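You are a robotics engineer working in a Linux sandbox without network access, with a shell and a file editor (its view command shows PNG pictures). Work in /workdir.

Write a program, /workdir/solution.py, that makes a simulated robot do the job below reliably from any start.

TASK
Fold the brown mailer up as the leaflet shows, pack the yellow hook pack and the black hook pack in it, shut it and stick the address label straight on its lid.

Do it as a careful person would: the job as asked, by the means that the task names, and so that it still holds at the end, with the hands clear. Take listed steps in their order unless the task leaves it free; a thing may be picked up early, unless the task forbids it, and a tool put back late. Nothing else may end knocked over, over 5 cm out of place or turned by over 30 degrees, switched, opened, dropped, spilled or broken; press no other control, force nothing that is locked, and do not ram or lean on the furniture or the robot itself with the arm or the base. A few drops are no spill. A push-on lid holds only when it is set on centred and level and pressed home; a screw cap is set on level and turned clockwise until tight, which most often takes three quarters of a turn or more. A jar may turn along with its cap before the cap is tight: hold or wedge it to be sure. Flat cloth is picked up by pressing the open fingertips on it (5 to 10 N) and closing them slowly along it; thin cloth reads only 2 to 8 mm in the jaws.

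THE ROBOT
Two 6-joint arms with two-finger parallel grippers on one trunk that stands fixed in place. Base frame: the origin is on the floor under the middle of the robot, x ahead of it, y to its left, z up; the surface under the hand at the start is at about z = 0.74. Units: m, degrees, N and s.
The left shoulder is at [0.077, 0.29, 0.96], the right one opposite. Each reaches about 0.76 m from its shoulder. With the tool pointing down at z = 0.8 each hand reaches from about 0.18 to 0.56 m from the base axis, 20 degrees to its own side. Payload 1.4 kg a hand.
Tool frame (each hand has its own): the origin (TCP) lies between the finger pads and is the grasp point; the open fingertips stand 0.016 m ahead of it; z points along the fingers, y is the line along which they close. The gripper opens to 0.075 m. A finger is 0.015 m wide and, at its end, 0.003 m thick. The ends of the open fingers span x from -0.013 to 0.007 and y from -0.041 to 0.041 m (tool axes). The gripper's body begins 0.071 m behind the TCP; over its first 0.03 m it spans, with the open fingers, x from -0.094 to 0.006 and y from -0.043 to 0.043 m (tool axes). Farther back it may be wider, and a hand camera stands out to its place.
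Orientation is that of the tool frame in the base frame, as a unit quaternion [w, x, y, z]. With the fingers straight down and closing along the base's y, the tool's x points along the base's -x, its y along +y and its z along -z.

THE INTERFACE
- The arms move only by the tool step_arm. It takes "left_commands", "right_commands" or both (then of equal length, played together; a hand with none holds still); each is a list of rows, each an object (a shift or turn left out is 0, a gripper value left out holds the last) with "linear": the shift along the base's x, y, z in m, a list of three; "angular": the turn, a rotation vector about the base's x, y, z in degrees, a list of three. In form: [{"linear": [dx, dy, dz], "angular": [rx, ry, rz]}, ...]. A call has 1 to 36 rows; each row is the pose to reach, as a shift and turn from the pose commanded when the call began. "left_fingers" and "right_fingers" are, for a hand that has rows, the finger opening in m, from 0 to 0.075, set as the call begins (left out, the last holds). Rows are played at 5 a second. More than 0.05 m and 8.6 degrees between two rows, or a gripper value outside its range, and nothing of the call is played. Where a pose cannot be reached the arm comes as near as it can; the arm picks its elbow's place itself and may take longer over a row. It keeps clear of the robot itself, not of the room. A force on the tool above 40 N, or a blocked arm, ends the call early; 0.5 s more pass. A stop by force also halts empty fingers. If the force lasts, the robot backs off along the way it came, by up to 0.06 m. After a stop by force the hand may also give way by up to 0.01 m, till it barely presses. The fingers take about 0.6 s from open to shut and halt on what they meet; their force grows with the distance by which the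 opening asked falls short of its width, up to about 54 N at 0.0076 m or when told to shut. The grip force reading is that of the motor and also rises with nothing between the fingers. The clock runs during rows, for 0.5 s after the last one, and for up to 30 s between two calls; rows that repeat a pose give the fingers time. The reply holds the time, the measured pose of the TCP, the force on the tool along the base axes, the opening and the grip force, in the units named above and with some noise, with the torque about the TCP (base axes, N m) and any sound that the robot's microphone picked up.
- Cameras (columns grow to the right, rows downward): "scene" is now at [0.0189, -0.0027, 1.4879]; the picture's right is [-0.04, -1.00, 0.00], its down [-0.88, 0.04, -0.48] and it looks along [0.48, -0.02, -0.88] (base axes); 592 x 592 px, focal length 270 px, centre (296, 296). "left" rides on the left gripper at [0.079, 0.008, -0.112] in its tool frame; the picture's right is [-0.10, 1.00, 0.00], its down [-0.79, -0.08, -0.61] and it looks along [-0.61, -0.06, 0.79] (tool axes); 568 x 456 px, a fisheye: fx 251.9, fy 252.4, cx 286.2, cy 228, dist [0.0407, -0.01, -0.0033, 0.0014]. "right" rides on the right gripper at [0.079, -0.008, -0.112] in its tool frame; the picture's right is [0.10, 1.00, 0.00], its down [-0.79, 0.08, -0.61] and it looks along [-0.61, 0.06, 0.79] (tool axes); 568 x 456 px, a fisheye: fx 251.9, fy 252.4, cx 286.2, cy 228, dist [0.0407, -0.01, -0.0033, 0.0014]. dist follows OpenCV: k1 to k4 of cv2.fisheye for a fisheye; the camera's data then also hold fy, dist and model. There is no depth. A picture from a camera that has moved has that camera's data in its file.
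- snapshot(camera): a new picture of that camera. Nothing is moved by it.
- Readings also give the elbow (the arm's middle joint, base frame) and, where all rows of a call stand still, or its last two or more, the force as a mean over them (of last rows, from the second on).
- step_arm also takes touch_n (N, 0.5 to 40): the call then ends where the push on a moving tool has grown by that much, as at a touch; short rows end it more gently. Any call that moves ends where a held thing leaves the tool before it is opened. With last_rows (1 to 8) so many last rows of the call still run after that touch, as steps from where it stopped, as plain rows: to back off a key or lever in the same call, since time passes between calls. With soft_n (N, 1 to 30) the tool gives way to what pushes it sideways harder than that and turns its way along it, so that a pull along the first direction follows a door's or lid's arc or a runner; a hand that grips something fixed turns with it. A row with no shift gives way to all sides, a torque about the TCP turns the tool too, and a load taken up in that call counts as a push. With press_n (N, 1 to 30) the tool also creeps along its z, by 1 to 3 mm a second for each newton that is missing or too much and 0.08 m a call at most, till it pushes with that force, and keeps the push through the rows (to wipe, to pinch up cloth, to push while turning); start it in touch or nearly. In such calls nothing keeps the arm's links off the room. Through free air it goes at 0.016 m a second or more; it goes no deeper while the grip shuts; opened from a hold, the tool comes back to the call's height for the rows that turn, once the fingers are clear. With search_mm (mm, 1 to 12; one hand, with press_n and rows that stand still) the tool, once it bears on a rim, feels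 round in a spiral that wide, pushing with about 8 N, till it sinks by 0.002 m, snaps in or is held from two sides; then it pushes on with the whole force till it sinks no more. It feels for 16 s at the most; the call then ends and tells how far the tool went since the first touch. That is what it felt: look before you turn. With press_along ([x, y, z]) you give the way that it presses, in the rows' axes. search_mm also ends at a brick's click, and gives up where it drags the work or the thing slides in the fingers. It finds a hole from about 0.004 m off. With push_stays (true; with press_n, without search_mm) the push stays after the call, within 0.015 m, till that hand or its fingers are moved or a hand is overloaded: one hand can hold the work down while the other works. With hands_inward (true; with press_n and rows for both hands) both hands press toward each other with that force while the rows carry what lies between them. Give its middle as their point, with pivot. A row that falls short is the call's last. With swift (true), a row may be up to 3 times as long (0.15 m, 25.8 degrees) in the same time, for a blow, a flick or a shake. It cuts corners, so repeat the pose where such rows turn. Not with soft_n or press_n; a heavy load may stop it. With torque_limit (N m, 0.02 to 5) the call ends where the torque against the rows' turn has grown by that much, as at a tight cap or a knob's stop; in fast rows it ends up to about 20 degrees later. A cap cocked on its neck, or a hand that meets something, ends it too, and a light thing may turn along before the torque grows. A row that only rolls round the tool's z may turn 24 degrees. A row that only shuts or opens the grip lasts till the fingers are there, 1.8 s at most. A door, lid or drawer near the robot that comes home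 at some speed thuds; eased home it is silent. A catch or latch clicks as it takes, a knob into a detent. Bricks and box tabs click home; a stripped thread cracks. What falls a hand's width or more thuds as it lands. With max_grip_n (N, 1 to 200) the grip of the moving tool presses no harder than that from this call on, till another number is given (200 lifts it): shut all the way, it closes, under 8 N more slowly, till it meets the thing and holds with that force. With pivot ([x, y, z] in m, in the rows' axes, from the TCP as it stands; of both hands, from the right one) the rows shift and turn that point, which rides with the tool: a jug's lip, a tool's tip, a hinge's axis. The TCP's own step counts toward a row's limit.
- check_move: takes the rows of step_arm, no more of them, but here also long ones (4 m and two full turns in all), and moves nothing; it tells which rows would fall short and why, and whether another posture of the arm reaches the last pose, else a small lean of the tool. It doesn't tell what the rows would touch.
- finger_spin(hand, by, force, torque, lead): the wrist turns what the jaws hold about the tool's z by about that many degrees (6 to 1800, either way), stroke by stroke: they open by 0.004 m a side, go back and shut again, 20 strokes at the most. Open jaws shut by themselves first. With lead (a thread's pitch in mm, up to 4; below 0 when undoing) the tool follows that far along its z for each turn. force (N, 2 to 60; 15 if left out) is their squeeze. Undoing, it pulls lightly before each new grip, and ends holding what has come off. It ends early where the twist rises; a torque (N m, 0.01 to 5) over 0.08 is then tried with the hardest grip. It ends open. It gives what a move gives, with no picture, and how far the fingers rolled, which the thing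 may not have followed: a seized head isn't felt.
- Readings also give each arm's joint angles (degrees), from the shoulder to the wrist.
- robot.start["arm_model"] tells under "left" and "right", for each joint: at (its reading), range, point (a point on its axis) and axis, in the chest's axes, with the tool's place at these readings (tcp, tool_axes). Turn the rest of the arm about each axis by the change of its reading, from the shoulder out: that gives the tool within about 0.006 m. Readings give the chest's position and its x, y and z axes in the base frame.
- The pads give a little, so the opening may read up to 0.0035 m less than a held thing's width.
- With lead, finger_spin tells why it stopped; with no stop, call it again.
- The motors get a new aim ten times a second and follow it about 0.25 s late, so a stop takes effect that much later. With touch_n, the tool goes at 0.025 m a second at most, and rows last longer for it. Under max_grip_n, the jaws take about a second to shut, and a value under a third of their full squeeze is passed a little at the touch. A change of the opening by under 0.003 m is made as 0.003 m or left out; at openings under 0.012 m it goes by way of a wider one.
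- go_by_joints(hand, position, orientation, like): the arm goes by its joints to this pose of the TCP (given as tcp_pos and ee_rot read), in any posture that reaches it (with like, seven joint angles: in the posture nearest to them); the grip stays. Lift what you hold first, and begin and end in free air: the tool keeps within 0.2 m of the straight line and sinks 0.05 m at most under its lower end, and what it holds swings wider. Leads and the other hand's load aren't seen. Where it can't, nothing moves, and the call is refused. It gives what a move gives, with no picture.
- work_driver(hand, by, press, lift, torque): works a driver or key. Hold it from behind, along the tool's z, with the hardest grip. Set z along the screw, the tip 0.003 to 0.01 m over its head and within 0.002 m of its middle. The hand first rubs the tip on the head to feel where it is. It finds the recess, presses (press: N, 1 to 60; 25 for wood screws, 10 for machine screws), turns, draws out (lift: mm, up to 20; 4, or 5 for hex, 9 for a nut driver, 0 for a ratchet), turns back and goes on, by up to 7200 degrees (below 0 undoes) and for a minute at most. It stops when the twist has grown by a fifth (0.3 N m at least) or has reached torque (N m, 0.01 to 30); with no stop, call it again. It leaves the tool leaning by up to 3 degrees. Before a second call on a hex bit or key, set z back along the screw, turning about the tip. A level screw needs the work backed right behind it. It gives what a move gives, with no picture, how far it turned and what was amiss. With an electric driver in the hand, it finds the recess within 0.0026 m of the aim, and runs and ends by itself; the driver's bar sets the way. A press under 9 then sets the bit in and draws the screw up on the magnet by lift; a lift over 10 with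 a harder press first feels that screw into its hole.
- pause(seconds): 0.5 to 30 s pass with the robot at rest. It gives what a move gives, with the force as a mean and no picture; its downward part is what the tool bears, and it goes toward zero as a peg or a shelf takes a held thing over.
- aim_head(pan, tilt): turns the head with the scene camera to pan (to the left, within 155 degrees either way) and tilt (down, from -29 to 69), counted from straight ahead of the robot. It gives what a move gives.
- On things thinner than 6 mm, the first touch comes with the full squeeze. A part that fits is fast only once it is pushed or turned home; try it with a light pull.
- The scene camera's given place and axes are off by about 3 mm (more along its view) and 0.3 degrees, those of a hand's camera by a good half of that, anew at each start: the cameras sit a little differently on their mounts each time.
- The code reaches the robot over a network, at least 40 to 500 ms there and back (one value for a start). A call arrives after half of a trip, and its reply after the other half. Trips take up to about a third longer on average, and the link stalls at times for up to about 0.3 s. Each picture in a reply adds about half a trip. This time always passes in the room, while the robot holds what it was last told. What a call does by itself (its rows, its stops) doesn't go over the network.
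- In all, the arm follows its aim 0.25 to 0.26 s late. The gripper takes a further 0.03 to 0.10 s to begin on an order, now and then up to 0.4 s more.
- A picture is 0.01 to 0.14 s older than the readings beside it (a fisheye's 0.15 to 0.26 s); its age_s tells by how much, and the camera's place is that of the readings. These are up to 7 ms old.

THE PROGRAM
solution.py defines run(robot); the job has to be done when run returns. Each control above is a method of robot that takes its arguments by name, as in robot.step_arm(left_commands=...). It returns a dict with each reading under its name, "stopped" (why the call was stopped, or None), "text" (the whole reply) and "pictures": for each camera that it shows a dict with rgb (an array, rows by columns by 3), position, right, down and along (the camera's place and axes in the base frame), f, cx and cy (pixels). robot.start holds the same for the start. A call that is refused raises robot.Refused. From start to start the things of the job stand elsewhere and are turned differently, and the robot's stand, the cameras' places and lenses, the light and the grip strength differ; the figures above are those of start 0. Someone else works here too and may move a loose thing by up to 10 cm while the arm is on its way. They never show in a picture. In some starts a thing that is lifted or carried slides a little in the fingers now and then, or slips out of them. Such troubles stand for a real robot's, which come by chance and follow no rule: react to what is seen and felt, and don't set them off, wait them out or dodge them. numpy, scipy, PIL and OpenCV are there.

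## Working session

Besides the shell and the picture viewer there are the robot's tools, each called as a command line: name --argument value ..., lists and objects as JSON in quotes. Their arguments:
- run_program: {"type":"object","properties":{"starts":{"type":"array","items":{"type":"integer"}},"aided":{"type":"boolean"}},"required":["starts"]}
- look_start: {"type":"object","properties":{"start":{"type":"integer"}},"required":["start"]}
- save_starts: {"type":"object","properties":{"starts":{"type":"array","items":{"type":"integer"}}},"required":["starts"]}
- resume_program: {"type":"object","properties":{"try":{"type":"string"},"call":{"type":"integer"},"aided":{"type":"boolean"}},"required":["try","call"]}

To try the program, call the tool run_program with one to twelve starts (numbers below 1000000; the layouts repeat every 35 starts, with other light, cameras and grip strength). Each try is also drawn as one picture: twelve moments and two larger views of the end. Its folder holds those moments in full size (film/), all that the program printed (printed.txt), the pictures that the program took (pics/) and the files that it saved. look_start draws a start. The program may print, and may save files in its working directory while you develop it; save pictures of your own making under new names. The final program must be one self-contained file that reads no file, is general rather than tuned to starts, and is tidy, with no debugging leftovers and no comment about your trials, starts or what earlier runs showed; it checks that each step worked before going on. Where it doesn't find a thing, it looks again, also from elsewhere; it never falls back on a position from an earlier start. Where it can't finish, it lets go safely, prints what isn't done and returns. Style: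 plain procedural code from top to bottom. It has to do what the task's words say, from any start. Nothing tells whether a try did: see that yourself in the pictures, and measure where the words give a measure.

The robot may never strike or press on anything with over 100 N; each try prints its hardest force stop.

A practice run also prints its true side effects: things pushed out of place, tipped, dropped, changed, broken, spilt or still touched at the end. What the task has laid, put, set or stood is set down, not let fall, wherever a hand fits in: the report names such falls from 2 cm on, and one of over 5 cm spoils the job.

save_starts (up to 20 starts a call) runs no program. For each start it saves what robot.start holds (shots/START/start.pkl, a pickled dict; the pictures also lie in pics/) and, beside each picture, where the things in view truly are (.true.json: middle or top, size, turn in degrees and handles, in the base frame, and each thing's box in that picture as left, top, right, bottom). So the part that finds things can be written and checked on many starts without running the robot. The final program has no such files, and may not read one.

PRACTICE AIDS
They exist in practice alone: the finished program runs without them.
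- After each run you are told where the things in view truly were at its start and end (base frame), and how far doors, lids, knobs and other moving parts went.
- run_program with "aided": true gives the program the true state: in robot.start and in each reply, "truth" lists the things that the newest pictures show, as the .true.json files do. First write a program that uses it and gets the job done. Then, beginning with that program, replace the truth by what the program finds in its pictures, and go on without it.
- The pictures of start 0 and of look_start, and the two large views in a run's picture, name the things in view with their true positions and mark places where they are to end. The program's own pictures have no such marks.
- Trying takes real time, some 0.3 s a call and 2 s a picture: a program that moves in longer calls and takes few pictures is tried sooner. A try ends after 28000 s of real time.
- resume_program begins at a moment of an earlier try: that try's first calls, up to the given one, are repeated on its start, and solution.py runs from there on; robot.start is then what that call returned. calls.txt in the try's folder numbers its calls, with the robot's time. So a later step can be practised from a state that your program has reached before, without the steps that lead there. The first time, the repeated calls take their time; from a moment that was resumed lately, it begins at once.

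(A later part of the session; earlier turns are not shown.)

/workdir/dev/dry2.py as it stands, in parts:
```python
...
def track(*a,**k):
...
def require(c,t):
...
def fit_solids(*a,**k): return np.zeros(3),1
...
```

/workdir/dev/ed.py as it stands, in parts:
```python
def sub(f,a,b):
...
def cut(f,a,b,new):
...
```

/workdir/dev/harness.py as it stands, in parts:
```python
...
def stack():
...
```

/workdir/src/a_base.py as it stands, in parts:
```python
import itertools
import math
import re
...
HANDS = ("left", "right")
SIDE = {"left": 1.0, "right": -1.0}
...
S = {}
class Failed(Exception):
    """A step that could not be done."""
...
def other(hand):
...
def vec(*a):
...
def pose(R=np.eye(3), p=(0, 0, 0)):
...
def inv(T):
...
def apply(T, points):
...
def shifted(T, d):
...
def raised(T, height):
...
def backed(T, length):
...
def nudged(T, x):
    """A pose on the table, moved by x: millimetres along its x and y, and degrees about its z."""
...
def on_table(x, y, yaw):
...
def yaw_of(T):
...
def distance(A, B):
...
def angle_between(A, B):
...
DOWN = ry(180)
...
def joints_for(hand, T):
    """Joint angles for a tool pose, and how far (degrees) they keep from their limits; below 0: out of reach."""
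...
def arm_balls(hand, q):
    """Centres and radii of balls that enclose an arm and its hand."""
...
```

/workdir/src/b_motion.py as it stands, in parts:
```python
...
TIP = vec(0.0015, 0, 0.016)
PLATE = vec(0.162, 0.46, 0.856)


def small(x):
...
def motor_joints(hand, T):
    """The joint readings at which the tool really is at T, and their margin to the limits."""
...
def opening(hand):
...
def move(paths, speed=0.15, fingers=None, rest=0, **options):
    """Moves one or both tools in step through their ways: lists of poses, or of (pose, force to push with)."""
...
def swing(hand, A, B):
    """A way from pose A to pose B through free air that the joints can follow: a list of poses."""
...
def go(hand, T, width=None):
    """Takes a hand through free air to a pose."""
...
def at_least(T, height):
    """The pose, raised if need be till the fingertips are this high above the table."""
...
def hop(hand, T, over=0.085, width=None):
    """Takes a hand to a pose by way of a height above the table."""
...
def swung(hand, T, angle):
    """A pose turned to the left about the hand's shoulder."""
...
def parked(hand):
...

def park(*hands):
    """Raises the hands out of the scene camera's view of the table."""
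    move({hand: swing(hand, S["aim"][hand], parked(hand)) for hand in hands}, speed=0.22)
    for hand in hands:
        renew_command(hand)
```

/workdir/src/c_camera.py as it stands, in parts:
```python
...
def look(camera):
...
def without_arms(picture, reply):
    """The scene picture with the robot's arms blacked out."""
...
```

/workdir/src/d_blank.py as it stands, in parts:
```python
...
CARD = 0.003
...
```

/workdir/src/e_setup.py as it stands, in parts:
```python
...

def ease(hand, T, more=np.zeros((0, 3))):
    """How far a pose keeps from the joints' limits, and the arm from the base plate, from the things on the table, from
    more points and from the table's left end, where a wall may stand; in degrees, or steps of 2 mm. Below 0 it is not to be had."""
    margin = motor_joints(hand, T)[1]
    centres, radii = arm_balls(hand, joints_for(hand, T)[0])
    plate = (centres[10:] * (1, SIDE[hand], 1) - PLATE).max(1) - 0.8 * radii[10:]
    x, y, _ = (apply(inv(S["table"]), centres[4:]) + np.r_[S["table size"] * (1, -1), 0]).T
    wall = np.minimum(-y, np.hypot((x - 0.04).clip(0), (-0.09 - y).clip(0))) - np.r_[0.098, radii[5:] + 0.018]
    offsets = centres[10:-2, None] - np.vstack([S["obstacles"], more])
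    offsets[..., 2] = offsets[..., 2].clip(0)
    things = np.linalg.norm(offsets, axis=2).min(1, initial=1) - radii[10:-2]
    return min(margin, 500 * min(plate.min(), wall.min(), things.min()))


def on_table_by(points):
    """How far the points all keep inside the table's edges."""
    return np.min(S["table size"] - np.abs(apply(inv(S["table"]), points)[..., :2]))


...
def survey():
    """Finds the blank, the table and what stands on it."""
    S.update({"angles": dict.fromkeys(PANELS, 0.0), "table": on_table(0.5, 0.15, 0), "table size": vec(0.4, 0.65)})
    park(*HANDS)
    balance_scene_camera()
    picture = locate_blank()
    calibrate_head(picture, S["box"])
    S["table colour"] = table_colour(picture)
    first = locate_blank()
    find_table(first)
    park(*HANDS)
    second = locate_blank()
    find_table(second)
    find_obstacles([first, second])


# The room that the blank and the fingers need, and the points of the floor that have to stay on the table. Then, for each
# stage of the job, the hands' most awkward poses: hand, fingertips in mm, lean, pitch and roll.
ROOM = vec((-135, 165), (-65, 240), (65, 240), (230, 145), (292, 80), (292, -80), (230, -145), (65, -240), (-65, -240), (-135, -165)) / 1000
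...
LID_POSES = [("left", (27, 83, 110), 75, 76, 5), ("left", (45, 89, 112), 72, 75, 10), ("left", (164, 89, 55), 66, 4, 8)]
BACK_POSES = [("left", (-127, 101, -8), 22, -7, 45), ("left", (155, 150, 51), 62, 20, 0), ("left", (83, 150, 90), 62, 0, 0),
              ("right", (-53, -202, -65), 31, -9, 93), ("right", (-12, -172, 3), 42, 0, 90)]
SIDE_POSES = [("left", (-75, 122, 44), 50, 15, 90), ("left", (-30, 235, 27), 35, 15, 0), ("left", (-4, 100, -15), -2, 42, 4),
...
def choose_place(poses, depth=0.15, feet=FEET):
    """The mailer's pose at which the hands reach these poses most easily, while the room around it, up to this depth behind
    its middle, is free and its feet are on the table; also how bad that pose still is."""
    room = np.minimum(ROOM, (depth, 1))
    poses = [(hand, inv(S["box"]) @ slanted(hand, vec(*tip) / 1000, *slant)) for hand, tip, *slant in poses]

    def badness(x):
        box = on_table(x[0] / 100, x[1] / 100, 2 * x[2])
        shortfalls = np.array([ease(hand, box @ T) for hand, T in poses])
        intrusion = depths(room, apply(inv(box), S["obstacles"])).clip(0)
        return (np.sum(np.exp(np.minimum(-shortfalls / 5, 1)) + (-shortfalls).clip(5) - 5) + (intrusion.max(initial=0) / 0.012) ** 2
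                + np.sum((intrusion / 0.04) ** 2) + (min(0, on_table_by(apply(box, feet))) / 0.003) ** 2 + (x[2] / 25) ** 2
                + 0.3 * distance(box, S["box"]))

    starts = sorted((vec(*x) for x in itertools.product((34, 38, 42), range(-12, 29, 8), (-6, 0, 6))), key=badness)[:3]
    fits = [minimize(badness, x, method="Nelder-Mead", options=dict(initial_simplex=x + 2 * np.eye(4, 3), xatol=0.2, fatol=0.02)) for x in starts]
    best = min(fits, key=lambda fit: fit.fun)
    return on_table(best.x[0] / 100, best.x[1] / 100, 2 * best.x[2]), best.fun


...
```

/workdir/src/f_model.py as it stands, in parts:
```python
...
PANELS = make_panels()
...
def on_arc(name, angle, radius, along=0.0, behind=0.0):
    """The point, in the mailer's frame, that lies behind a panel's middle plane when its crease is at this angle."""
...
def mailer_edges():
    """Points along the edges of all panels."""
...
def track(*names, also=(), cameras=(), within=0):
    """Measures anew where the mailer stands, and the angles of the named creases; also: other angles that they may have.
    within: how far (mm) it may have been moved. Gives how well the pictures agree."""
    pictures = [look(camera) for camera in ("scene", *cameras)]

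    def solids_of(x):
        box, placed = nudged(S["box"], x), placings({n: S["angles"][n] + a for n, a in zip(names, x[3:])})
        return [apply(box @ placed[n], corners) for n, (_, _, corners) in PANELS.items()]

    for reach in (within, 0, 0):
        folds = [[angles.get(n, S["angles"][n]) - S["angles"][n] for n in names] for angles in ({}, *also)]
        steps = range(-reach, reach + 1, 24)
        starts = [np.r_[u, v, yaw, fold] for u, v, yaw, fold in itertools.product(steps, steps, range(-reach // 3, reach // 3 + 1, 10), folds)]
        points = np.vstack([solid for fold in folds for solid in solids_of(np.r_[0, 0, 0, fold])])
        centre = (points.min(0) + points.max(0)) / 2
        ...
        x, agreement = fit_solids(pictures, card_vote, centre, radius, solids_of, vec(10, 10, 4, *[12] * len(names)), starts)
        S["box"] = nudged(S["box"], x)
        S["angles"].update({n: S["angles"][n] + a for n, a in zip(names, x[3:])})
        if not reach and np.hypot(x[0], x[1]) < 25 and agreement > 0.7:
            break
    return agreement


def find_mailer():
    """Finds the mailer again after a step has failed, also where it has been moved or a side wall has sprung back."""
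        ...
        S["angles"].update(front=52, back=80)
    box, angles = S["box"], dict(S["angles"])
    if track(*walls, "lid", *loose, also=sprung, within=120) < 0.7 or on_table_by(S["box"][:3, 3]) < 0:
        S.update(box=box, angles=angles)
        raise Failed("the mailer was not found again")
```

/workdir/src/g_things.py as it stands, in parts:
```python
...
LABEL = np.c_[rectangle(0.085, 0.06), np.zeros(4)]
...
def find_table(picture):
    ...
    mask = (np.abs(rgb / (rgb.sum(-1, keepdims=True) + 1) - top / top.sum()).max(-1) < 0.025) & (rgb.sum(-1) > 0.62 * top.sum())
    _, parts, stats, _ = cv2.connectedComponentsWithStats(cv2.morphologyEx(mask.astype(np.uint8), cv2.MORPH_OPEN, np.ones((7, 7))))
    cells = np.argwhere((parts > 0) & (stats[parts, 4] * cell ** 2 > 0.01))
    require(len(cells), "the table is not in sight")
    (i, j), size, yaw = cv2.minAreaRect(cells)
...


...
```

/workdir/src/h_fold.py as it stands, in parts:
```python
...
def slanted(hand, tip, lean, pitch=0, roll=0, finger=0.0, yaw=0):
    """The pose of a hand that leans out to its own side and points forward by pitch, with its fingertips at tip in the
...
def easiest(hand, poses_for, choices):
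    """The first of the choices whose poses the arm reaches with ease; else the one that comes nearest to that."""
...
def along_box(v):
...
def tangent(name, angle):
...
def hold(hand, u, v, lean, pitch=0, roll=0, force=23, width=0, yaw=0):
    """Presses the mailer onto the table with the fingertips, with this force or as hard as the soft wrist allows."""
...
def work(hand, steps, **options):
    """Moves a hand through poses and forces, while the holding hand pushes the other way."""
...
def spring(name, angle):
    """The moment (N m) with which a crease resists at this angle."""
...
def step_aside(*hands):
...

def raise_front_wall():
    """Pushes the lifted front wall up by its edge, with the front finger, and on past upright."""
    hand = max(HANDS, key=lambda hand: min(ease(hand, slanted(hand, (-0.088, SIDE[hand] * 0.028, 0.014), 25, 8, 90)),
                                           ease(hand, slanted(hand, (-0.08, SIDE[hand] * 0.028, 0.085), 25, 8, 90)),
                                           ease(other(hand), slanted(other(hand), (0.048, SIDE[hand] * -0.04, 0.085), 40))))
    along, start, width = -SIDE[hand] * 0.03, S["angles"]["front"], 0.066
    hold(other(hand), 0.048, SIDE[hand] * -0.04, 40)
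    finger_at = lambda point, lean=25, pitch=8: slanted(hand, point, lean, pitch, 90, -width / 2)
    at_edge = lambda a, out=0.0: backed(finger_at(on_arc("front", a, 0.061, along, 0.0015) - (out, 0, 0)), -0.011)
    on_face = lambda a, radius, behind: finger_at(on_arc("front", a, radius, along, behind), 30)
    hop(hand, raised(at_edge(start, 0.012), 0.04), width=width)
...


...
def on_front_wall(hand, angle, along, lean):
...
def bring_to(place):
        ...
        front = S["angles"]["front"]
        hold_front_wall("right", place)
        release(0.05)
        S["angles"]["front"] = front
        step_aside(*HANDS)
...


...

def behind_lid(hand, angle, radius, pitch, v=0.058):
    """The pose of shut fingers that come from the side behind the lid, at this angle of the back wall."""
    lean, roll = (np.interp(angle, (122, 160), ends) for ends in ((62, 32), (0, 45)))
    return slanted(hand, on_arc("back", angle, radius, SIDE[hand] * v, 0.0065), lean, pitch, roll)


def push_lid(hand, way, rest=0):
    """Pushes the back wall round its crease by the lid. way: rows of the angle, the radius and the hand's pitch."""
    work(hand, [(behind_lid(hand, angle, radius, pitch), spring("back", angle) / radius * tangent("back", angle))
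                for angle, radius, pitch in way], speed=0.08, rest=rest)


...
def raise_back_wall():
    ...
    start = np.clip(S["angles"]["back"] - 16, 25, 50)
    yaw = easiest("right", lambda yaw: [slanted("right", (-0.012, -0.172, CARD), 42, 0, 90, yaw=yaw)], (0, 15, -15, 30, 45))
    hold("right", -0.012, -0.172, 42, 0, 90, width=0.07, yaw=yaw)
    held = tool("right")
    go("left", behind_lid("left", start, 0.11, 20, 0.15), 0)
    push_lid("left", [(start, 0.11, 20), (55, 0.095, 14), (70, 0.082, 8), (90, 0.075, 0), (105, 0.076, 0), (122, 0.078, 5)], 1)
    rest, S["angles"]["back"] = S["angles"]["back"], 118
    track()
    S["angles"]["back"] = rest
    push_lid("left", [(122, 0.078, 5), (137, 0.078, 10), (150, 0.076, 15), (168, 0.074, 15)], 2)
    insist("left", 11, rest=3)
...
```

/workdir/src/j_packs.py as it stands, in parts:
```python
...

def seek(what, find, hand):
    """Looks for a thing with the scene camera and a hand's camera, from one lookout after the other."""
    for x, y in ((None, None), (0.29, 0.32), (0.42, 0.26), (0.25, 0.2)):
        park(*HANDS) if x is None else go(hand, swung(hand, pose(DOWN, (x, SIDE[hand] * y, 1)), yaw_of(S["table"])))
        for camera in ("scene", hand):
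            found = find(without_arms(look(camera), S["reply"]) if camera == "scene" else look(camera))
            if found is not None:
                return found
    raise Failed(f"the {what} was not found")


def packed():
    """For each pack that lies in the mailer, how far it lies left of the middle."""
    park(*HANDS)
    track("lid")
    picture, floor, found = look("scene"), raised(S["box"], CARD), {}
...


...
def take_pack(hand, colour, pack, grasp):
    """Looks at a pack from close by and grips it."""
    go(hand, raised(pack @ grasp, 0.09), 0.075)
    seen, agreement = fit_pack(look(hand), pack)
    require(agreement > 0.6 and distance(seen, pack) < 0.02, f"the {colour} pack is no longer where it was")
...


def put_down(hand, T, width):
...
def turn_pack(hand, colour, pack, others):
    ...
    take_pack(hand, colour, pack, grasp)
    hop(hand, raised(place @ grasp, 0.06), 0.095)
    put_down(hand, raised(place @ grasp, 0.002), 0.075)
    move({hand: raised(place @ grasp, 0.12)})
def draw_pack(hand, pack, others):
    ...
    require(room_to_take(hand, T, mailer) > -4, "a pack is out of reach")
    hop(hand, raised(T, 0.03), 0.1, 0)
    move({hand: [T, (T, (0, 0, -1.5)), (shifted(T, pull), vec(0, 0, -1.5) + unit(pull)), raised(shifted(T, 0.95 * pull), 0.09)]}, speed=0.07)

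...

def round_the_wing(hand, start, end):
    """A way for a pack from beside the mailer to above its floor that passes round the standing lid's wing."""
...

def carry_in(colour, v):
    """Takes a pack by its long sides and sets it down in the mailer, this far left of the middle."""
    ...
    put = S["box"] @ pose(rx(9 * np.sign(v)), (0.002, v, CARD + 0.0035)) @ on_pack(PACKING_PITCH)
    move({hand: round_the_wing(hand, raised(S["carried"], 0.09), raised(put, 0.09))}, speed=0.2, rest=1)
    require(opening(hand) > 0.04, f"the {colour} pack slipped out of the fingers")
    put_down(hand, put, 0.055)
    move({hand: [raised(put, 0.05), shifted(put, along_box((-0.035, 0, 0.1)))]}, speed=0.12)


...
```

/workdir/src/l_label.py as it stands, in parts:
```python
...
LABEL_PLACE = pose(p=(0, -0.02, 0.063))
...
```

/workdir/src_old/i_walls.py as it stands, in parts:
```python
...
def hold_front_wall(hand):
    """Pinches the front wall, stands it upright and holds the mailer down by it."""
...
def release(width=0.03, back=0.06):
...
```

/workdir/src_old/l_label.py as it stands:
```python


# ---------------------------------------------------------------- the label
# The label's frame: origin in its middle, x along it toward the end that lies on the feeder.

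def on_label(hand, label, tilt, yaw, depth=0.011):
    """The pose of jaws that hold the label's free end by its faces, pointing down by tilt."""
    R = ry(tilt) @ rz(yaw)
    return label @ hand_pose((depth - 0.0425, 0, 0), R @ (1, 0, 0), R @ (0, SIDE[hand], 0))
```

```bash
cd /workdir && dev/lg.sh 102_start3 "===== put_in_pack_yellow" 22 170; grep -n "put_in_pack_yellow" runs/102_start3/log.txt | head -2;  ls runs/102_start3/ck_* | tail -3; awk '/===== put_in_pack_yellow/{f=1} f' runs/102_start3/log.txt | grep "park" | head -8 | cut -c1-200
```

```text
===== put_in_pack_yellow t=484 lfe=90 rfe=90 lbe=90 lo=90 lt=83 li=96 ro=90 rt=90 ri=89 lw=12 rw=1
   track 0.95 box-6,-2,-0 lid 4/1 at [394.1 184.4] 10
246 draw_pack>hop L(347,120,39)d(-1,1,2)F(-4,1,3)w0.0 |  box-6,-2,-0
247 ready_pack>draw_pack L(233,129,99)d(-1,0,-2)F(0,-0,-2)w0.0 |  box-6,-2,-0
251 seek>go L(-79,153,244)d(-1,1,-1)F(1,1,2)w0.0 |  box-27,+6,+11
254 seek>go L(38,70,244)d(-2,2,2)F(-7,3,-4)w0.0 |  box-27,+6,+11
257 take_pack>go L(189,126,97)d(-1,2,1)F(-8,-3,-2)w74.8 |  box-27,+6,+11
259 carry_in>take_pack L(190,128,7)d(1,3,0)F(1,1,2)w74.8 |  box-27,+6,+11
260 take_pack>grip L(190,128,7)d(-3,3,-3)F(-4,-1,1)w47.0 |  box-27,+6,+11
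261 put_in_pack>carry_in L(-30,-31,103)d(-3,5,-4)F(-1,2,-1)w47.0 |  box-33,-185,+12
262 carry_in>put_down L(5,-31,13)d(-5,5,-4)F(1,-1,3)w47.0 | lw=9 box-22,-176,-1
263 carry_in>put_down L(5,-31,13)d(-4,4,-3)F(0,-1,1)w55.0 |  box-22,-176,-1
264 put_in_pack>carry_in L(-30,-31,113)d(-2,3,-0)F(2,1,-4)w55.0 |  box-22,-176,-1
   track 0.18 box-30,-45,+57 lid 112/-999 at [457.6  14.3] -48
FAILED Failed('the yellow pack is not in the mailer') lw=9
268 clear_hands L(-325,99,438)d(-0,2,-1)F(0,-2,-2)w55.0 |  box-30,-45,+57
269 clear_hands>grip L(-325,99,438)d(-1,2,-1)F(0,-1,-0)w75.0 |  box-30,-45,+57
270 clear_hands L(-325,99,438)d(-1,2,-1)F(1,-1,-1)w75.0 |  box-30,-45,+57
272 clear_hands R(152,-333,438)d(0,-1,-0)F(-1,2,0)w0.0 |  box-30,-45,+57
273 clear_hands>grip R(152,-333,438)d(0,-1,-0)F(-0,-0,1)w19.9 |  box-30,-45,+57
274 clear_hands R(152,-333,438)d(0,-1,-0)F(-1,-0,1)w19.9 |  box-30,-45,+57
   track 0.15 box-24,-46,+81 lid 84/-999 at [455.1  -1.7] -72
258:===== put_in_pack_yellow t=484 lfe=90 rfe=90 lbe=90 lo=90 lt=83 li=96 ro=90 rt=90 ri=89 lw=12 rw=1
runs/102_start3/ck_177_fold_side_right.pkl
runs/102_start3/ck_230_press_sides.pkl
runs/102_start3/ck_238_put_in_pack_yellow.pkl
239 packed>park L(-56,149,440)d(-1,2,0)F(-1,3,-5)w0.0 R(-170,-481,440)d(-0,-0,-4)F(1,4,-4)w0.0 |  box-5,-2,-0
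242 seek>park L(-56,148,440)d(-1,2,0)F(0,2,-3)w0.0 R(-172,-481,440)d(-1,-1,-3)F(-0,0,-2)w0.0 |  box-6,-2,-0
244 ready_pack>park L(-56,148,440)d(-1,2,0)F(-1,1,-3)w0.0 R(-172,-481,440)d(-1,-1,-3)F(1,1,-3)w0.0 |  box-6,-2,-0
248 seek>park L(-56,148,440)d(-3,2,4)F(0,-0,-1)w0.0 R(-172,-481,440)d(-1,-1,-3)F(0,1,-1)w0.0 | Lid=0 box-27,+6,+11
265 packed>park L(-56,148,440)d(3,2,-1)F(-1,-1,-2)w55.0 R(-172,-481,440)d(-1,-1,-2)F(-0,0,-1)w0.0 |  box-22,-176,-1
271 clear_hands>park L(-325,96,440)d(-4,0,2)F(0,1,2)w75.0 |  box-30,-45,+57
275 clear_hands>park R(152,-332,440)d(2,-1,-5)F(1,-2,-4)w19.9 |  box-30,-45,+57
276 find_mailer>park L(-325,96,440)d(-4,0,2)F(0,1,2)w75.0 R(152,-332,440)d(2,-1,-5)F(1,-2,-1)w19.9 |  box-30,-45,+57
```

```bash
cd /workdir && cat runs/10[0-2]_start*/log.txt runs/09[0-9]_start*/log.txt | grep "^   track 0\.[0-6]" | cut -c1-70 | sort | awk '{print}' | head -40; cat src/k_lid.py src/l_label.py
```

```text
   track 0.00 box+14,+549,+136 t84 front 143/-999 back 139/-999 lid -5
   track 0.14 box-24,-47,+82 lid 84/-999 at [455.5  -2.5] -73
   track 0.15 box-23,-45,+83 lid 83/-999 at [453.4  -2.6] -74
   track 0.15 box-24,-46,+81 lid 84/-999 at [455.1  -1.7] -72
   track 0.18 box-30,-45,+57 lid 112/-999 at [457.6  14.3] -48
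   track 0.23 box+26,-27,+102 t8 lid -20/11 flap 97/112 at [347.4 211.
   track 0.26 box-129,+249,+137 t84 front 143/-999 back 139/-999 lid -
   track 0.38 box-1,-58,+3 at [388.5 209.2] 4
   track 0.42 box-3,-4,+0 at [403.9 127.5] 10
   track 0.42 box-589,+185,-30 t90 lid -3/-999 flap 52/-999 at [ 874.2
   track 0.43 box-1,-29,+3 back 70/76 at [400.4 154.5] 7
   track 0.44 box-11,-3,+3 at [445.2 114.3] 2
   track 0.47 box+4,+3,+1 t1 at [419.3  19.1] 4
   track 0.50 box+14,-4,-4 front 83/-999 back 62/-999 lid -12/0 at [41
   track 0.50 box+14,-5,-4 front 71/-999 back 57/-999 lid -6/0 at [417
   track 0.51 box-8,-9,+3 at [393.  162.6] 6
   track 0.53 box+13,+12,-4 front 83/-999 back 64/-999 lid 4/-999 at [
   track 0.53 box-9,-9,+2 t4 at [349.4  99.9] 4
   track 0.54 box+13,+11,-4 front 86/-999 back 63/-999 lid 4/-999 at [
   track 0.54 box+13,+12,-4 front 86/-999 back 64/-999 lid 4/-999 at [
   track 0.54 box+5,+11,-3 t22 lid -35/0 at [358.3 125.8] -54
   track 0.54 box-9,-6,-1 t1 at [395.4 113.9] 8
   track 0.56 box+14,+7,-3 front 84/-999 back 60/-999 lid -0/-999 at [
   track 0.57 box+15,+7,-3 front 81/-999 back 57/-999 lid 3/-999 at [4
   track 0.58 box-5,-7,+1 at [370.8   5. ] -0
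   track 0.58 box-5,-8,+3 t1 back 90/88 at [389.8 163.8] 7
   track 0.60 box+15,-0,-6 lid -25/-999 at [380.4 136.5] 12
   track 0.60 box-0,-6,-1 at [411.5 124.6] 9
   track 0.60 box-621,+169,-28 t90 lid 2/-999 at [ 898.5 -136.6] -7
   track 0.60 box-621,+170,-28 t90 lid 2/-999 at [ 898.9 -136.4] -7
   track 0.61 box+17,+1,-5 front 92/-999 back 88/-999 lid -25/0 left o
   track 0.61 box-4,-6,+0 at [368.7  -0.6] -0
   track 0.61 box-6,-7,+1 front 43/-999 back 89/-999 lid -33/0 at [437
   track 0.61 box-621,+170,-28 t90 lid 2/-999 at [ 899.4 -136.4] -7
   track 0.62 box+2,-2,-0 at [ 367.2 -114.6] -9
   track 0.62 box-1,-3,+1 t1 at [375.3   9.9] 2
   track 0.63 box+26,+1,-6 lid -38/1 at [352.1 122. ] -14
   track 0.64 box+2,-7,+1 t3 at [410.3  16.4] -5
   track 0.64 box+32,+5,-7 front 100/-999 back 85/-999 lid -34/1 left 
   track 0.64 box-2,-3,-1 at [333.4  95.7] 7


# ---------------------------------------------------------------- the lid

def twist_wing(hand):
    """Pinches a wing of the standing lid and turns it forward; the lid leans back a little so that the wing clears the side."""
    name, lid = hand + " wing", S["angles"]["lid"]
    start = S["box"] @ placings()[name]
    grasp = lambda lean: inv(start) @ slanted(hand, on_arc(name, S["angles"][name], 0.018, -SIDE[hand] * 0.185), lean, 0, 90)
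    at = lambda lean, back, angle: S["box"] @ placings({"lid": lid - back, name: angle})[name] @ grasp(lean)
    lean = easiest(hand, lambda lean: [backed(start @ grasp(lean), 0.05), at(lean, 10, 25), at(lean, 0, 95)], (42, 50, 35, 58, 28))
    pinch(hand, start @ grasp(lean), 0.05, 0.13, back=0.05)
    work(hand, [at(lean, *way) for way in ((10, 25), (10, 50), (5, 75), (0, 95))], speed=0.08, rest=3)
    work(hand, [at(lean, 0, 72), at(lean, 0, 50)], speed=0.08)
    work(hand, [at(lean, 0, 50)], fingers={hand: 0.03}, rest=2)
    work(hand, [backed(at(lean, 0, 50), 0.06)])
    S["angles"][name] = 50


def crease_wing(hand):
    """Pushes a wing on round with the front finger and shuts the jaws on wing and lid.
    So sharp a fold springs back to about square."""
    name, along, width = hand + " wing", -SIDE[hand] * 0.18, 0.054
    front = lambda a: slanted(hand, on_arc(name, a, 0.036, along, np.interp(a, (60, 100), (0.0045, 0.0015))), 60, 0, 90, -width / 2)
    hop(hand, backed(front(20), 0.04), 0.13, width)
    work(hand, [front(20)] + [(front(a), spring(name, a) / 0.036 * tangent(name, a)) for a in range(45, 136, 15)], speed=0.07)
    shut = slanted(hand, on_arc(name, 180, 0.032, along, 0.0015), 60, 0, 90)
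    work(hand, [shut], fingers={hand: 0}, rest=10)
    thickness = opening(hand)
    work(hand, [shut], fingers={hand: width}, rest=2)
    work(hand, [front(a) for a in (135, 115, 95, 80)] + [backed(front(80), 0.05)], speed=0.1)
    require(0.004 < thickness < 0.012, f"the {hand} wing was not folded")
    S["angles"][name] = 96


def take_hold(hand):
    """Holds the mailer by its front wall, at the place for work on its lid."""
    step_aside(*HANDS)
    track("lid")
    hold_front_wall(hand, choose_place(CLOSING_POSES)[0])
    track("lid")


def fold_wing(hand):
    take_hold(other(hand))
    if S["angles"][hand + " wing"] < 40:
        twist_wing(hand)
    crease_wing(hand)
    step_aside(hand)
    release(0.04)


def fold_flap():
    """Pinches the tuck flap and bends it forward, leaning the lid back to get further."""
    hand = "right"
    take_hold(other(hand))
    start = S["angles"]["lid"]

    def at(lean, flap, lid):
        point = apply(placings({"lid": lid, "flap": flap})["flap"], (0.2475, 0.02 * SIDE[hand], CARD / 2))
        return slanted(hand, point, lean, flap + lid + S["angles"]["back"] - 90, 90)

    lean = easiest(hand, lambda lean: [backed(at(lean, 0, start), 0.05), at(lean, 100, -28)], (35, 42, 49, 56, 63))
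    pinch(hand, at(lean, 0, start), 0.06, 0.22, back=0.05)
    work(hand, [at(lean, flap, -0.28 * flap) for flap in (20, 40, 60, 80, 100)], speed=0.08, rest=6)
    work(hand, [at(lean, 80, -12), at(lean, 58, 8), at(lean, 56, 0)], speed=0.08)
    work(hand, [at(lean, 56, 0)], fingers={hand: 0.04}, rest=2)
    work(hand, [backed(at(lean, 56, 0), 0.06)])
    S["angles"].update(flap=55, lid=0)
    release(0.04)
    step_aside(*HANDS)
    track("lid", "flap", also=[{"flap": 0}])
    require(S["angles"]["flap"] > 25, "the tuck flap did not stay bent")


def over_ridge(hand, lid, flap, lean):
    """The pose of open jaws whose front fingertip is on the flap and whose rear one is on the lid, or over it;
    their opening; and the force that holds both creases at these angles."""
    placed, width = placings({"lid": lid, "flap": flap}), np.interp(flap, (80, 100), (0.054, 0.042))
    point = apply(placed["flap"], (0.2625, 0.01 * SIDE[hand], -0.001))
    depth = apply(inv(crease_frame("lid", lid)), point)[2] + 0.0025
    levers = [np.cross(point - apply(placed[name], PANELS[name][1][:3, 3]), (0, 1, 0))[[0, 2]] for name in ("lid", "flap")]
    u, z = np.linalg.solve(levers, [spring("lid", lid), spring("flap", flap)])
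    pitch = max(0, lid - np.degrees(np.arccos(depth / width)))
    return slanted(hand, point, lean, pitch, 90, -width / 2), width, along_box((u * np.interp(lid, (35, 49), (0.9, 0.4)), 0, z))


def tuck_flap(hand, lean):
    """Pushes the flap in with the front finger and leads the lid down with the rear one, till the flap is behind the
    front wall. The mailer backs onto the other hand, whose give tells where it is. Gives the lead that the hand needed."""
    box, stop, lead = S["box"], tool(other(hand)), np.zeros(3)
    for way in ((0, 0), (15, 58), (26, 67), (31, 78), (33, 90), (35, 100), (38, 110), (43, 116), (49, 118), (54, 118), (58, 118), (62, 118), (66, 116)):
        way = np.maximum(way, (S["angles"]["lid"], S["angles"]["flap"]))
        for _ in range(3):
            T, width, force = over_ridge(hand, *way, lean)
            move({hand: [(shifted(T, lead), force)]}, speed=0.05, fingers={hand: width})
            S["box"] = shifted(box, along_box((max(0, (apply(tool(other(hand)), TIP) - apply(stop, TIP)) @ box[:3, 0]), 0, 0)))
            off = apply(over_ridge(hand, *way, lean)[0], TIP) - apply(tool(hand), TIP)
            lead = np.clip(lead + 0.6 * off, -0.016, 0.016)
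            if np.linalg.norm(off) < 0.0035:
                break
        require(np.linalg.norm(off) < 0.015, "the tuck flap jammed")
    return lead


def shut_lid():
    on_lid = lambda hand, lid, pitch, lean: slanted(hand, on_arc("lid", lid, 0.076, 0.01 * SIDE[hand], 0.0025), lean, pitch, 90, 0.021)
    above = lambda hand, lean: raised(over_ridge(hand, S["angles"]["lid"], S["angles"]["flap"], lean)[0], 0.035)
    behind = lambda hand: behind_lid(hand, 90, 0.052, 0, -0.01)
    hand, lean = max(((h, lean) for lean in (25, 35, 45) for h in HANDS), key=lambda way: min(
        8, ease(way[0], above(*way)), ease(way[0], on_lid(way[0], 90, -8, way[1])), ease(other(way[0]), behind(other(way[0])))))
    holder = other(hand)
    stop, clear = shifted(behind(holder), along_box((-0.004, 0, 0))), shifted(behind(holder), along_box((0.02, 0, 0)))
    go(holder, backed(clear, 0.13), 0)
    move({holder: [clear, stop]}, speed=0.08, rest=2)
    track("lid", "flap", also=[{"lid": 43, "flap": 70}])
    go(hand, shifted(above(hand, lean), along_box((0, 0.13 * SIDE[hand], 0))), 0.054)
    go(hand, above(hand, lean))
    lead = tuck_flap(hand, lean)
    move({hand: [(shifted(on_lid(hand, a, pitch, lean), share * lead), along_box((2.5 * share, 0, -1.5)))
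                 for a, pitch, share in ((69, 36, 1), (73, 28, 0.6), (78, 12, 0), (84, 0, 0), (88, -8, 0))]}, speed=0.05)
    home = on_lid(hand, 90, -8, lean)
    move({hand: [(home, (0, 0, -7))], holder: clear}, speed=0.05, rest=3)
    move({hand: [home, raised(home, 0.008)]}, speed=0.08)
    grip({hand: 0.075})
    move({hand: raised(home, 0.09), holder: backed(clear, 0.08)}, speed=0.08)
    S["angles"].update(lid=90, flap=90)
    step_aside(*HANDS)
    track("lid", "flap", also=[{"lid": 50, "flap": 50}], cameras=HANDS)
    require(S["angles"]["lid"] > 76, "the lid did not stay shut")


# ---------------------------------------------------------------- the label

LABEL_PLACE = pose(p=(0, -0.02, 0.063))


def on_label(hand, label, tilt, yaw, depth=0.013):
    """The pose of jaws that hold the label's free end by its faces, pointing down by tilt."""
    R = ry(tilt) @ rz(yaw)
    return label @ hand_pose((depth - 0.0425, 0, 0), R @ (1, 0, 0), R @ (0, SIDE[hand], 0))


def laid(hand, slope, yaw):
    """The pose of the jaws when the label's far end lies in its place and the label rises from there at this slope."""
    free, a = 0.072, np.radians(slope)
    return on_label(hand, S["box"] @ shifted(LABEL_PLACE, (free * (1 - np.cos(a)), 0, free * np.sin(a))), 25 + 0.6 * max(0, 24 - slope), yaw)


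def stick_label():
    """Peels the label off its feeder, lays it on the lid far end first, and dabs it down with the other hand."""
    hand, helper = "right", "left"
    label = seek("label", find_label, hand)
    track()
    tilt, yaw = max(((t, y) for t in (25, 35, 45) for y in range(-30, 31, 5)), key=lambda way: min(
        10, ease(hand, on_label(hand, label, *way)), ease(hand, raised(backed(on_label(hand, label, *way), 0.04), 0.06)),
        ease(hand, laid(hand, 8, way[1])), ease(hand, laid(hand, 31, way[1]))) - 0.05 * (way[0] + abs(way[1])))
    go(hand, raised(backed(on_label(hand, label, tilt, yaw), 0.03), 0.06), 0.024)
    seen, agreement = fit_label(look(hand), label, 2)
    require(agreement > 0.6 and distance(seen, label) < 0.02, "the label is no longer where it was")
    take = on_label(hand, seen, tilt, yaw)
    move({hand: [backed(take, 0.035), take]}, speed=0.06)
    settle(hand)
    grip({hand: 0})
    move({hand: [shifted(take, seen[:3, :3] @ d) for d in ((-0.005, 0, 0.01), (-0.01, 0, 0.025), (-0.02, 0, 0.05), (-0.03, 0, 0.085))]}, speed=0.04)
    over = raised(laid(hand, 31, yaw), 0.015)
    hop(hand, over, 0.16)
    settle(hand)
    usual = shifted(S["box"] @ LABEL_PLACE, along_box((0.0425, 0, 0.015))) @ pose(ry(31)) @ pose(p=(-0.0425, 0, 0))
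    moved = lambda x: nudged(S["box"], x) @ inv(S["box"])
    x, agreement = fit_solids([look("scene")], white_vote, usual[:3, 3], 0.09, lambda x: [apply(moved(x) @ usual, LABEL)], vec(4, 4, 3))
    require(agreement > 0.5, "the label is not in the fingers")
    lay = lambda slope: inv(moved(x)) @ laid(hand, slope, yaw)
    move({hand: raised(lay(31), 0.012)}, speed=0.03)
    settle(hand)
    move({hand: [lay(slope) for slope in (31, 24, 16, 8)]}, speed=0.03)
    dab = lambda u: slanted(helper, (u, LABEL_PLACE[1, 3], 0.065), 22, 0, 90)
    press = lambda u: move({helper: [raised(dab(u), 0.008), dab(u), (dab(u), (0, 0, -5))]}, speed=0.06, rest=2)
    lift = lambda u: move({helper: [dab(u), raised(dab(u), 0.008)]}, speed=0.06)
    hop(helper, raised(dab(0.032), 0.015), 0.13, 0)
    press(0.032)
    lift(0.032)
    press(0.016)
    opened = raised(lay(8), 0.003)
    move({hand: opened}, fingers={hand: 0.012}, rest=2)
    move({hand: shifted(opened, along_box((-0.025, 0, 0.008)))}, speed=0.03)
    move({hand: shifted(opened, along_box((-0.025, SIDE[hand] * 0.14, 0.06)))})
    lift(0.016)
    for u in (0, -0.012, -0.024, -0.036):
        press(u)
        lift(u)
    step_aside(*HANDS)
```

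```bash
cd /workdir && cat dev/ed.py && cat > dev/e1.py <<'E'
exec(open('dev/ed.py').read())
cut('e_setup','def ease(','def on_table_by','''def ease(hand, T, mailer=np.zeros((0, 3))):
    """How far a pose keeps from the joints' limits, and the arm from the base plate, from the things on the table, from these
    points of the mailer and from the table's left end, where a wall may stand; in degrees, or steps of 2 mm. Below 0 it is not to be had."""
    read, margin = motor_joints(hand, T)
    centres, radii = arm_balls(hand, joints_for(hand, T)[0])
    plate = (np.stack([centres, arm_balls(hand, read)[0]]) * (1, SIDE[hand], 1) - PLATE).max(2)[:, 10:] - 0.8 * radii[10:]
    x, y, _ = (apply(inv(S["table"]), centres[4:]) + np.r_[S["table size"] * (1, -1), 0]).T
    wall = np.minimum(-y, np.hypot((x - 0.04).clip(0), (-0.09 - y).clip(0))) - np.r_[0.098, radii[5:] + 0.018]
    centres, radii = np.vstack([apply(T, OPEN_JAWS), centres[10:]]), np.r_[0.028, 0.028, radii[10:]]
    things, card = gaps(centres[:-2], S["obstacles"]) - radii[:-2], gaps(centres, mailer) - radii
    return min(margin, 500 * min(plate.min(), wall.min(), things.min(), card.min()))


def gaps(centres, tops):
    """For each centre, its distance from the nearest of the posts that reach from the table up to these tops."""
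    offsets = centres[:, None] - tops
    offsets[..., 2] = offsets[..., 2].clip(0)
    return np.linalg.norm(offsets, axis=2).min(1, initial=1)


''')
sub('b_motion','PLATE = vec(0.162, 0.46, 0.856)\n','PLATE = vec(0.162, 0.46, 0.856)\nOPEN_JAWS = vec((-0.005, 0.035, -0.06), (-0.005, -0.035, -0.06))\n')
sub('e_setup','''    poses = [(hand, inv(S["box"]) @ slanted(hand, vec(*tip) / 1000, *slant)) for hand, tip, *slant in poses]
''','''    poses = [(hand, [inv(S["box"]) @ slanted(hand, vec(*tip) / 1000, lean, pitch, roll, yaw=yaw) for yaw in (0, *yaws)])
             for hand, tip, lean, pitch, roll, *yaws in poses]
''')
sub('e_setup','np.array([ease(hand, box @ T) for hand, T in poses])','np.array([max(ease(hand, box @ T) for T in choices) for hand, choices in poses])')
sub('e_setup','hand, fingertips in mm, lean, pitch and roll.','hand, fingertips in mm, lean, pitch, roll and any other yaws that will do.')
sub('e_setup','("left", (155, 150, 51), 62, 20, 0)','("left", (155, 150, 51), 62, 20, 0, 16)')
sub('e_setup','("right", (-12, -172, 3), 42, 0, 90)]','("right", (-12, -172, 3), 42, 0, 90, 30)]')
sub('e_setup','''    S.update({"angles": dict.fromkeys(PANELS, 0.0), "table": on_table(0.5, 0.15, 0), "table size": vec(0.4, 0.65)})
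''','''    S.update({"angles": dict.fromkeys(PANELS, 0.0), "box": on_table(0.4, 0, 0), "table": on_table(0.5, 0.15, 0), "table size": vec(0.4, 0.65)})
''')
sub('b_motion','''def park(*hands):
    """Raises the hands out of the scene camera's view of the table."""
    move({hand: swing(hand, S["aim"][hand], parked(hand)) for hand in hands}, speed=0.22)
''','''def way_round(hand, end):
    """A way through free air to a pose that keeps the hand clear of the standing mailer: direct, round its side or over it."""
    start, mailer, high = S["aim"][hand], mailer_edges(), 0.27

    def stops(T):
        tip, R = apply(at_least(T, high), TIP), parked(hand)[:3, :3]
        out = max(0, 0.23 - SIDE[hand] * apply(inv(S["box"]), tip)[1])
        return T, shifted(T, along_box((0, SIDE[hand] * out, 0))), at_least(T, high), pose(R, tip - R @ TIP)

    def leg(A, B):
        """The poses from A to B, and their length, counted many times over where there is little room."""
        length = distance(A, B) + angle_between(A, B) / 500
        way = swing(hand, A, B) if length > 0.001 else [B]
        return way, length * np.mean([1 + max(0, 10 - ease(hand, T, mailer)) ** 2 / 4 for T in way])

    direct, cost = leg(start, end)
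    if cost < 1.5 * distance(start, end) + 0.2:
        return direct
    firsts, lasts = [leg(start, A) for A in stops(start)], [leg(B, end) for B in stops(end)]
    ways = [(first, leg(first[0][-1], B), last) for first in firsts for B, last in zip(stops(end), lasts)]
    return [T for way, _ in min(ways, key=lambda legs: sum(cost for _, cost in legs)) for T in way]


def go_round(hand, T, width=None):
    move({hand: way_round(hand, T)}, speed=0.22, fingers=None if width is None else {hand: width}, rest=1)


def park(*hands):
    """Raises the hands out of the scene camera's view of the table."""
    move({hand: way_round(hand, parked(hand)) for hand in hands}, speed=0.22)
''')
cut('j_packs','def seek(','def packed','''def seek(what, find, hand):
    """Looks for a thing with the scene camera and a hand's camera, from one lookout after the other."""
    lookouts = [swung(hand, pose(DOWN, (x, SIDE[hand] * y, 1)), yaw_of(S["table"])) for x, y in ((0.29, 0.32), (0.42, 0.26), (0.42, 0.38), (0.25, 0.2))]
    park(*HANDS)
    for lookout in [None] + [T for T in lookouts if ease(hand, T, mailer_edges()) > 0]:
        if lookout is not None:
            go_round(hand, lookout)
        for camera in ("scene", hand):
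            found = find(without_arms(look(camera), S["reply"]) if camera == "scene" else look(camera))
            if found is not None:
                return found
    raise Failed(f"the {what} was not found")


''')
sub('j_packs','''    track("lid")
    picture, floor''','''    if track("lid") < 0.7:
        find_mailer()
    picture, floor''')
sub('j_packs','    go(hand, raised(pack @ grasp, 0.09), 0.075)\n','    go_round(hand, raised(pack @ grasp, 0.09), 0.075)\n')
sub('j_packs','''    hop(hand, raised(place @ grasp, 0.06), 0.095)
''','''    move({hand: raised(S["carried"], 0.09)})
    go_round(hand, raised(place @ grasp, 0.09))
''')
sub('j_packs','''    hop(hand, raised(T, 0.03), 0.1, 0)
    move({hand: [T, (T''','''    go_round(hand, raised(T, 0.09), 0)
    move({hand: [T, (T''')
cut('j_packs','def round_the_wing','def carry_in','')
sub('j_packs','''    move({hand: round_the_wing(hand, raised(S["carried"], 0.09), raised(put, 0.09))}, speed=0.2, rest=1)
    require(opening(hand) > 0.04, f"the {colour} pack slipped out of the fingers")
    put_down(hand, put, 0.055)
    move({hand: [raised(put, 0.05), shifted(put, along_box((-0.035, 0, 0.1)))]}, speed=0.12)
''','''    before = shifted(put, along_box((-0.035, 0, 0.1)))
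    move({hand: raised(S["carried"], 0.09)})
    go_round(hand, before)
    require(opening(hand) > 0.04, f"the {colour} pack slipped out of the fingers")
    move({hand: raised(put, 0.09)})
    put_down(hand, put, 0.055)
    move({hand: [raised(put, 0.05), before]}, speed=0.12)
''')
sub('f_model','''        S["box"] = nudged(S["box"], x)
''','''        require(agreement > 0.33, "the mailer is not where it was")
        S["box"] = nudged(S["box"], x)
''')
cut('f_model','    box, angles = S["box"], dict(S["angles"])',None,'''    box, angles = S["box"], dict(S["angles"])
    for within in (120, 264):
        with contextlib.suppress(Failed):
            if track(*walls, "lid", *loose, also=sprung, within=within) > 0.7 and on_table_by(S["box"][:3, 3]) > 0:
                return
        S.update(box=box, angles=dict(angles))
    raise Failed("the mailer was not found again")
''')
sub('a_base','import itertools\n','import contextlib\nimport itertools\n')
sub('g_things','''    _, parts, stats, _ = cv2.connectedComponentsWithStats(cv2.morphologyEx(mask.astype(np.uint8), cv2.MORPH_OPEN, np.ones((7, 7))))
    cells = np.argwhere((parts > 0) & (stats[parts, 4] * cell ** 2 > 0.01))
''','''    mask = cv2.morphologyEx(mask.astype(np.uint8), cv2.MORPH_OPEN, np.ones((7, 7)))
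    near = np.hypot(xs[:, None] - S["box"][0, 3], ys - S["box"][1, 3]) < 0.4
    _, parts, stats, _ = cv2.connectedComponentsWithStats(mask)
    cells = np.argwhere(np.isin(parts, parts[near & (mask > 0)]) & (stats[parts, 4] * cell ** 2 > 0.01))
''')
cut('h_fold','def raise_front_wall','    at_edge =','''def raise_front_wall():
    """Pushes the lifted front wall up by its edge, with the front finger, and on past upright."""
    ends = lambda hand, pitch: [slanted(hand, (-0.093, SIDE[hand] * 0.026, z), 25, pitch, 90) for z in (0.013, 0.085)]
    hand = max(HANDS, key=lambda hand: min(*(ease(hand, T) for T in ends(hand, 4)),
                                           ease(other(hand), slanted(other(hand), (0.048, SIDE[hand] * -0.04, 0.085), 40))))
    pitch = easiest(hand, lambda pitch: ends(hand, pitch), (8, 3, -2, -7))
    along, start, width = -SIDE[hand] * 0.03, S["angles"]["front"], 0.066
    hold(other(hand), 0.048, SIDE[hand] * -0.04, 40)
    finger_at = lambda point, lean=25, pitch=pitch: slanted(hand, point, lean, pitch, 90, -width / 2)
''')
sub('h_fold','finger_at(on_arc("front", a, radius, along, behind), 30)','finger_at(on_arc("front", a, radius, along, behind), 30, 8)')
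sub('h_fold','''        hold_front_wall("right", place)
        release(0.05)
''','''        landed = lambda angle: place @ inv(S["box"]) @ on_front_wall("right", angle, 0.042, 35)
        hold_front_wall("right", place, easiest("right", lambda angle: [landed(angle), backed(landed(angle), 0.06)], (68, 75, 82, 88)))
        release(0.066)
''')
sub('h_fold','''def behind_lid(hand, angle, radius, pitch, v=0.058):''','''def behind_lid(hand, angle, radius, pitch, v=0.058, yaw=0):''')
sub('h_fold','0.0065), lean, pitch, roll)','0.0065), lean, pitch, roll, yaw=yaw)')
sub('h_fold','''way: rows of the angle, the radius and the hand's pitch."""
    work(hand, [(behind_lid(hand, angle, radius, pitch), spring("back", angle) / radius * tangent("back", angle))
                for angle, radius, pitch in way]''','''way: rows of the angle, the radius and the hand's pitch and yaw."""
    work(hand, [(behind_lid(hand, angle, radius, pitch, yaw=yaw), spring("back", angle) / radius * tangent("back", angle))
                for angle, radius, pitch, yaw in way]''')
sub('h_fold','''    go("left", behind_lid("left", start, 0.11, 20, 0.15), 0)
    push_lid("left", [(start, 0.11, 20), (55, 0.095, 14), (70, 0.082, 8), (90, 0.075, 0), (105, 0.076, 0), (122, 0.078, 5)], 1)
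''','''    yaw = easiest("left", lambda yaw: [behind_lid("left", start, 0.11, 20, v, yaw) for v in (0.15, 0.058)], (0, 8, 16, 24))
    go("left", behind_lid("left", start, 0.11, 20, 0.15, yaw), 0)
    push_lid("left", [(start, 0.11, 20, yaw), (55, 0.095, 14, yaw / 2), (70, 0.082, 8, 0), (90, 0.075, 0, 0), (105, 0.076, 0, 0), (122, 0.078, 5, 0)], 1)
''')
sub('h_fold','[(122, 0.078, 5), (137, 0.078, 10), (150, 0.076, 15), (168, 0.074, 15)]','[(122, 0.078, 5, 0), (137, 0.078, 10, 0), (150, 0.076, 15, 0), (168, 0.074, 15, 0)]')
sub('h_fold','''lambda yaw: [slanted("right", (-0.012, -0.172, CARD), 42, 0, 90, yaw=yaw)]''','''lambda yaw: [slanted("right", (-0.012, -0.172, z), 42, 0, 90, yaw=yaw) for z in (CARD, 0.03)]''')
cut('l_label','def stick_label','    tilt, yaw =','''def dab(u):
    return slanted("left", (u, LABEL_PLACE[1, 3], 0.065), 22, 0, 90)


def press_label(u):
    move({"left": [raised(dab(u), 0.008), dab(u), (dab(u), (0, 0, -5))]}, speed=0.06, rest=2)


def leave_label(u):
    move({"left": [dab(u), raised(dab(u), 0.008)]}, speed=0.06)


def labelled():
    """Whether the label lies on the lid."""
    park(*HANDS)
    track()
    place = S["box"] @ LABEL_PLACE
    return fit_solids([look("scene")], white_vote, place[:3, 3], 0.09, lambda x: [apply(nudged(place, x), LABEL)], vec(6, 6, 6))[1] > 0.5


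def lay_label():
    """Peels the label off its feeder, lays it on the lid far end first, and holds it there with the other hand while the jaws let go."""
    hand = "right"
    label = seek("label", find_label, hand)
''')
cut('l_label','    dab = lambda u','    opened =','''    hop("left", raised(dab(0.032), 0.015), 0.13, 0)
    press_label(0.032)
    leave_label(0.032)
    press_label(0.016)
''')
cut('l_label','    lift(0.016)',None,'''    leave_label(0.016)


def stick_label():
    if not labelled():
        lay_label()
    hop("left", raised(dab(0), 0.008), 0.073, 0)
    for u in (0, -0.012, -0.024, -0.036):
        press_label(u)
        leave_label(u)
    step_aside(*HANDS)
    require(labelled(), "the label does not lie on the lid")
''')
E
python3 dev/e1.py && grep -n "behind_lid\|push_lid" src/i_walls.py | cut -c1-200; sed -n '/^def right_back_wall/,/^def [a-z]/p' src/i_walls.py
```

```text
def sub(f,a,b):
    f='/workdir/src/'+f+'.py' if '/' not in f else f; s=open(f).read(); assert a in s,(f,a); open(f,'w').write(s.replace(a,b))
def cut(f,a,b,new):
    f='/workdir/src/'+f+'.py' if '/' not in f else f; s=open(f).read(); i=s.index(a); j=s.index(b,i+1) if b else len(s); open(f,'w').write(s[:i]+new+s[j:])
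31:    go(hand, behind_lid(hand, start, 0.084, 70 - start, 0.15), 0)
32:    push_lid(hand, [(start, 0.084, 70 - start), (78, 0.082, 5), (100, 0.08, 0)], 3)
def right_back_wall(hand):
    """Pushes the back wall upright by the lid."""
    start = np.clip(S["angles"]["back"] - 22, 40, 60)
    go(hand, behind_lid(hand, start, 0.084, 70 - start, 0.15), 0)
    push_lid(hand, [(start, 0.084, 70 - start), (78, 0.082, 5), (100, 0.08, 0)], 3)
    leave_lid(hand, 72)


def get_under_side(hand, pitch):
```

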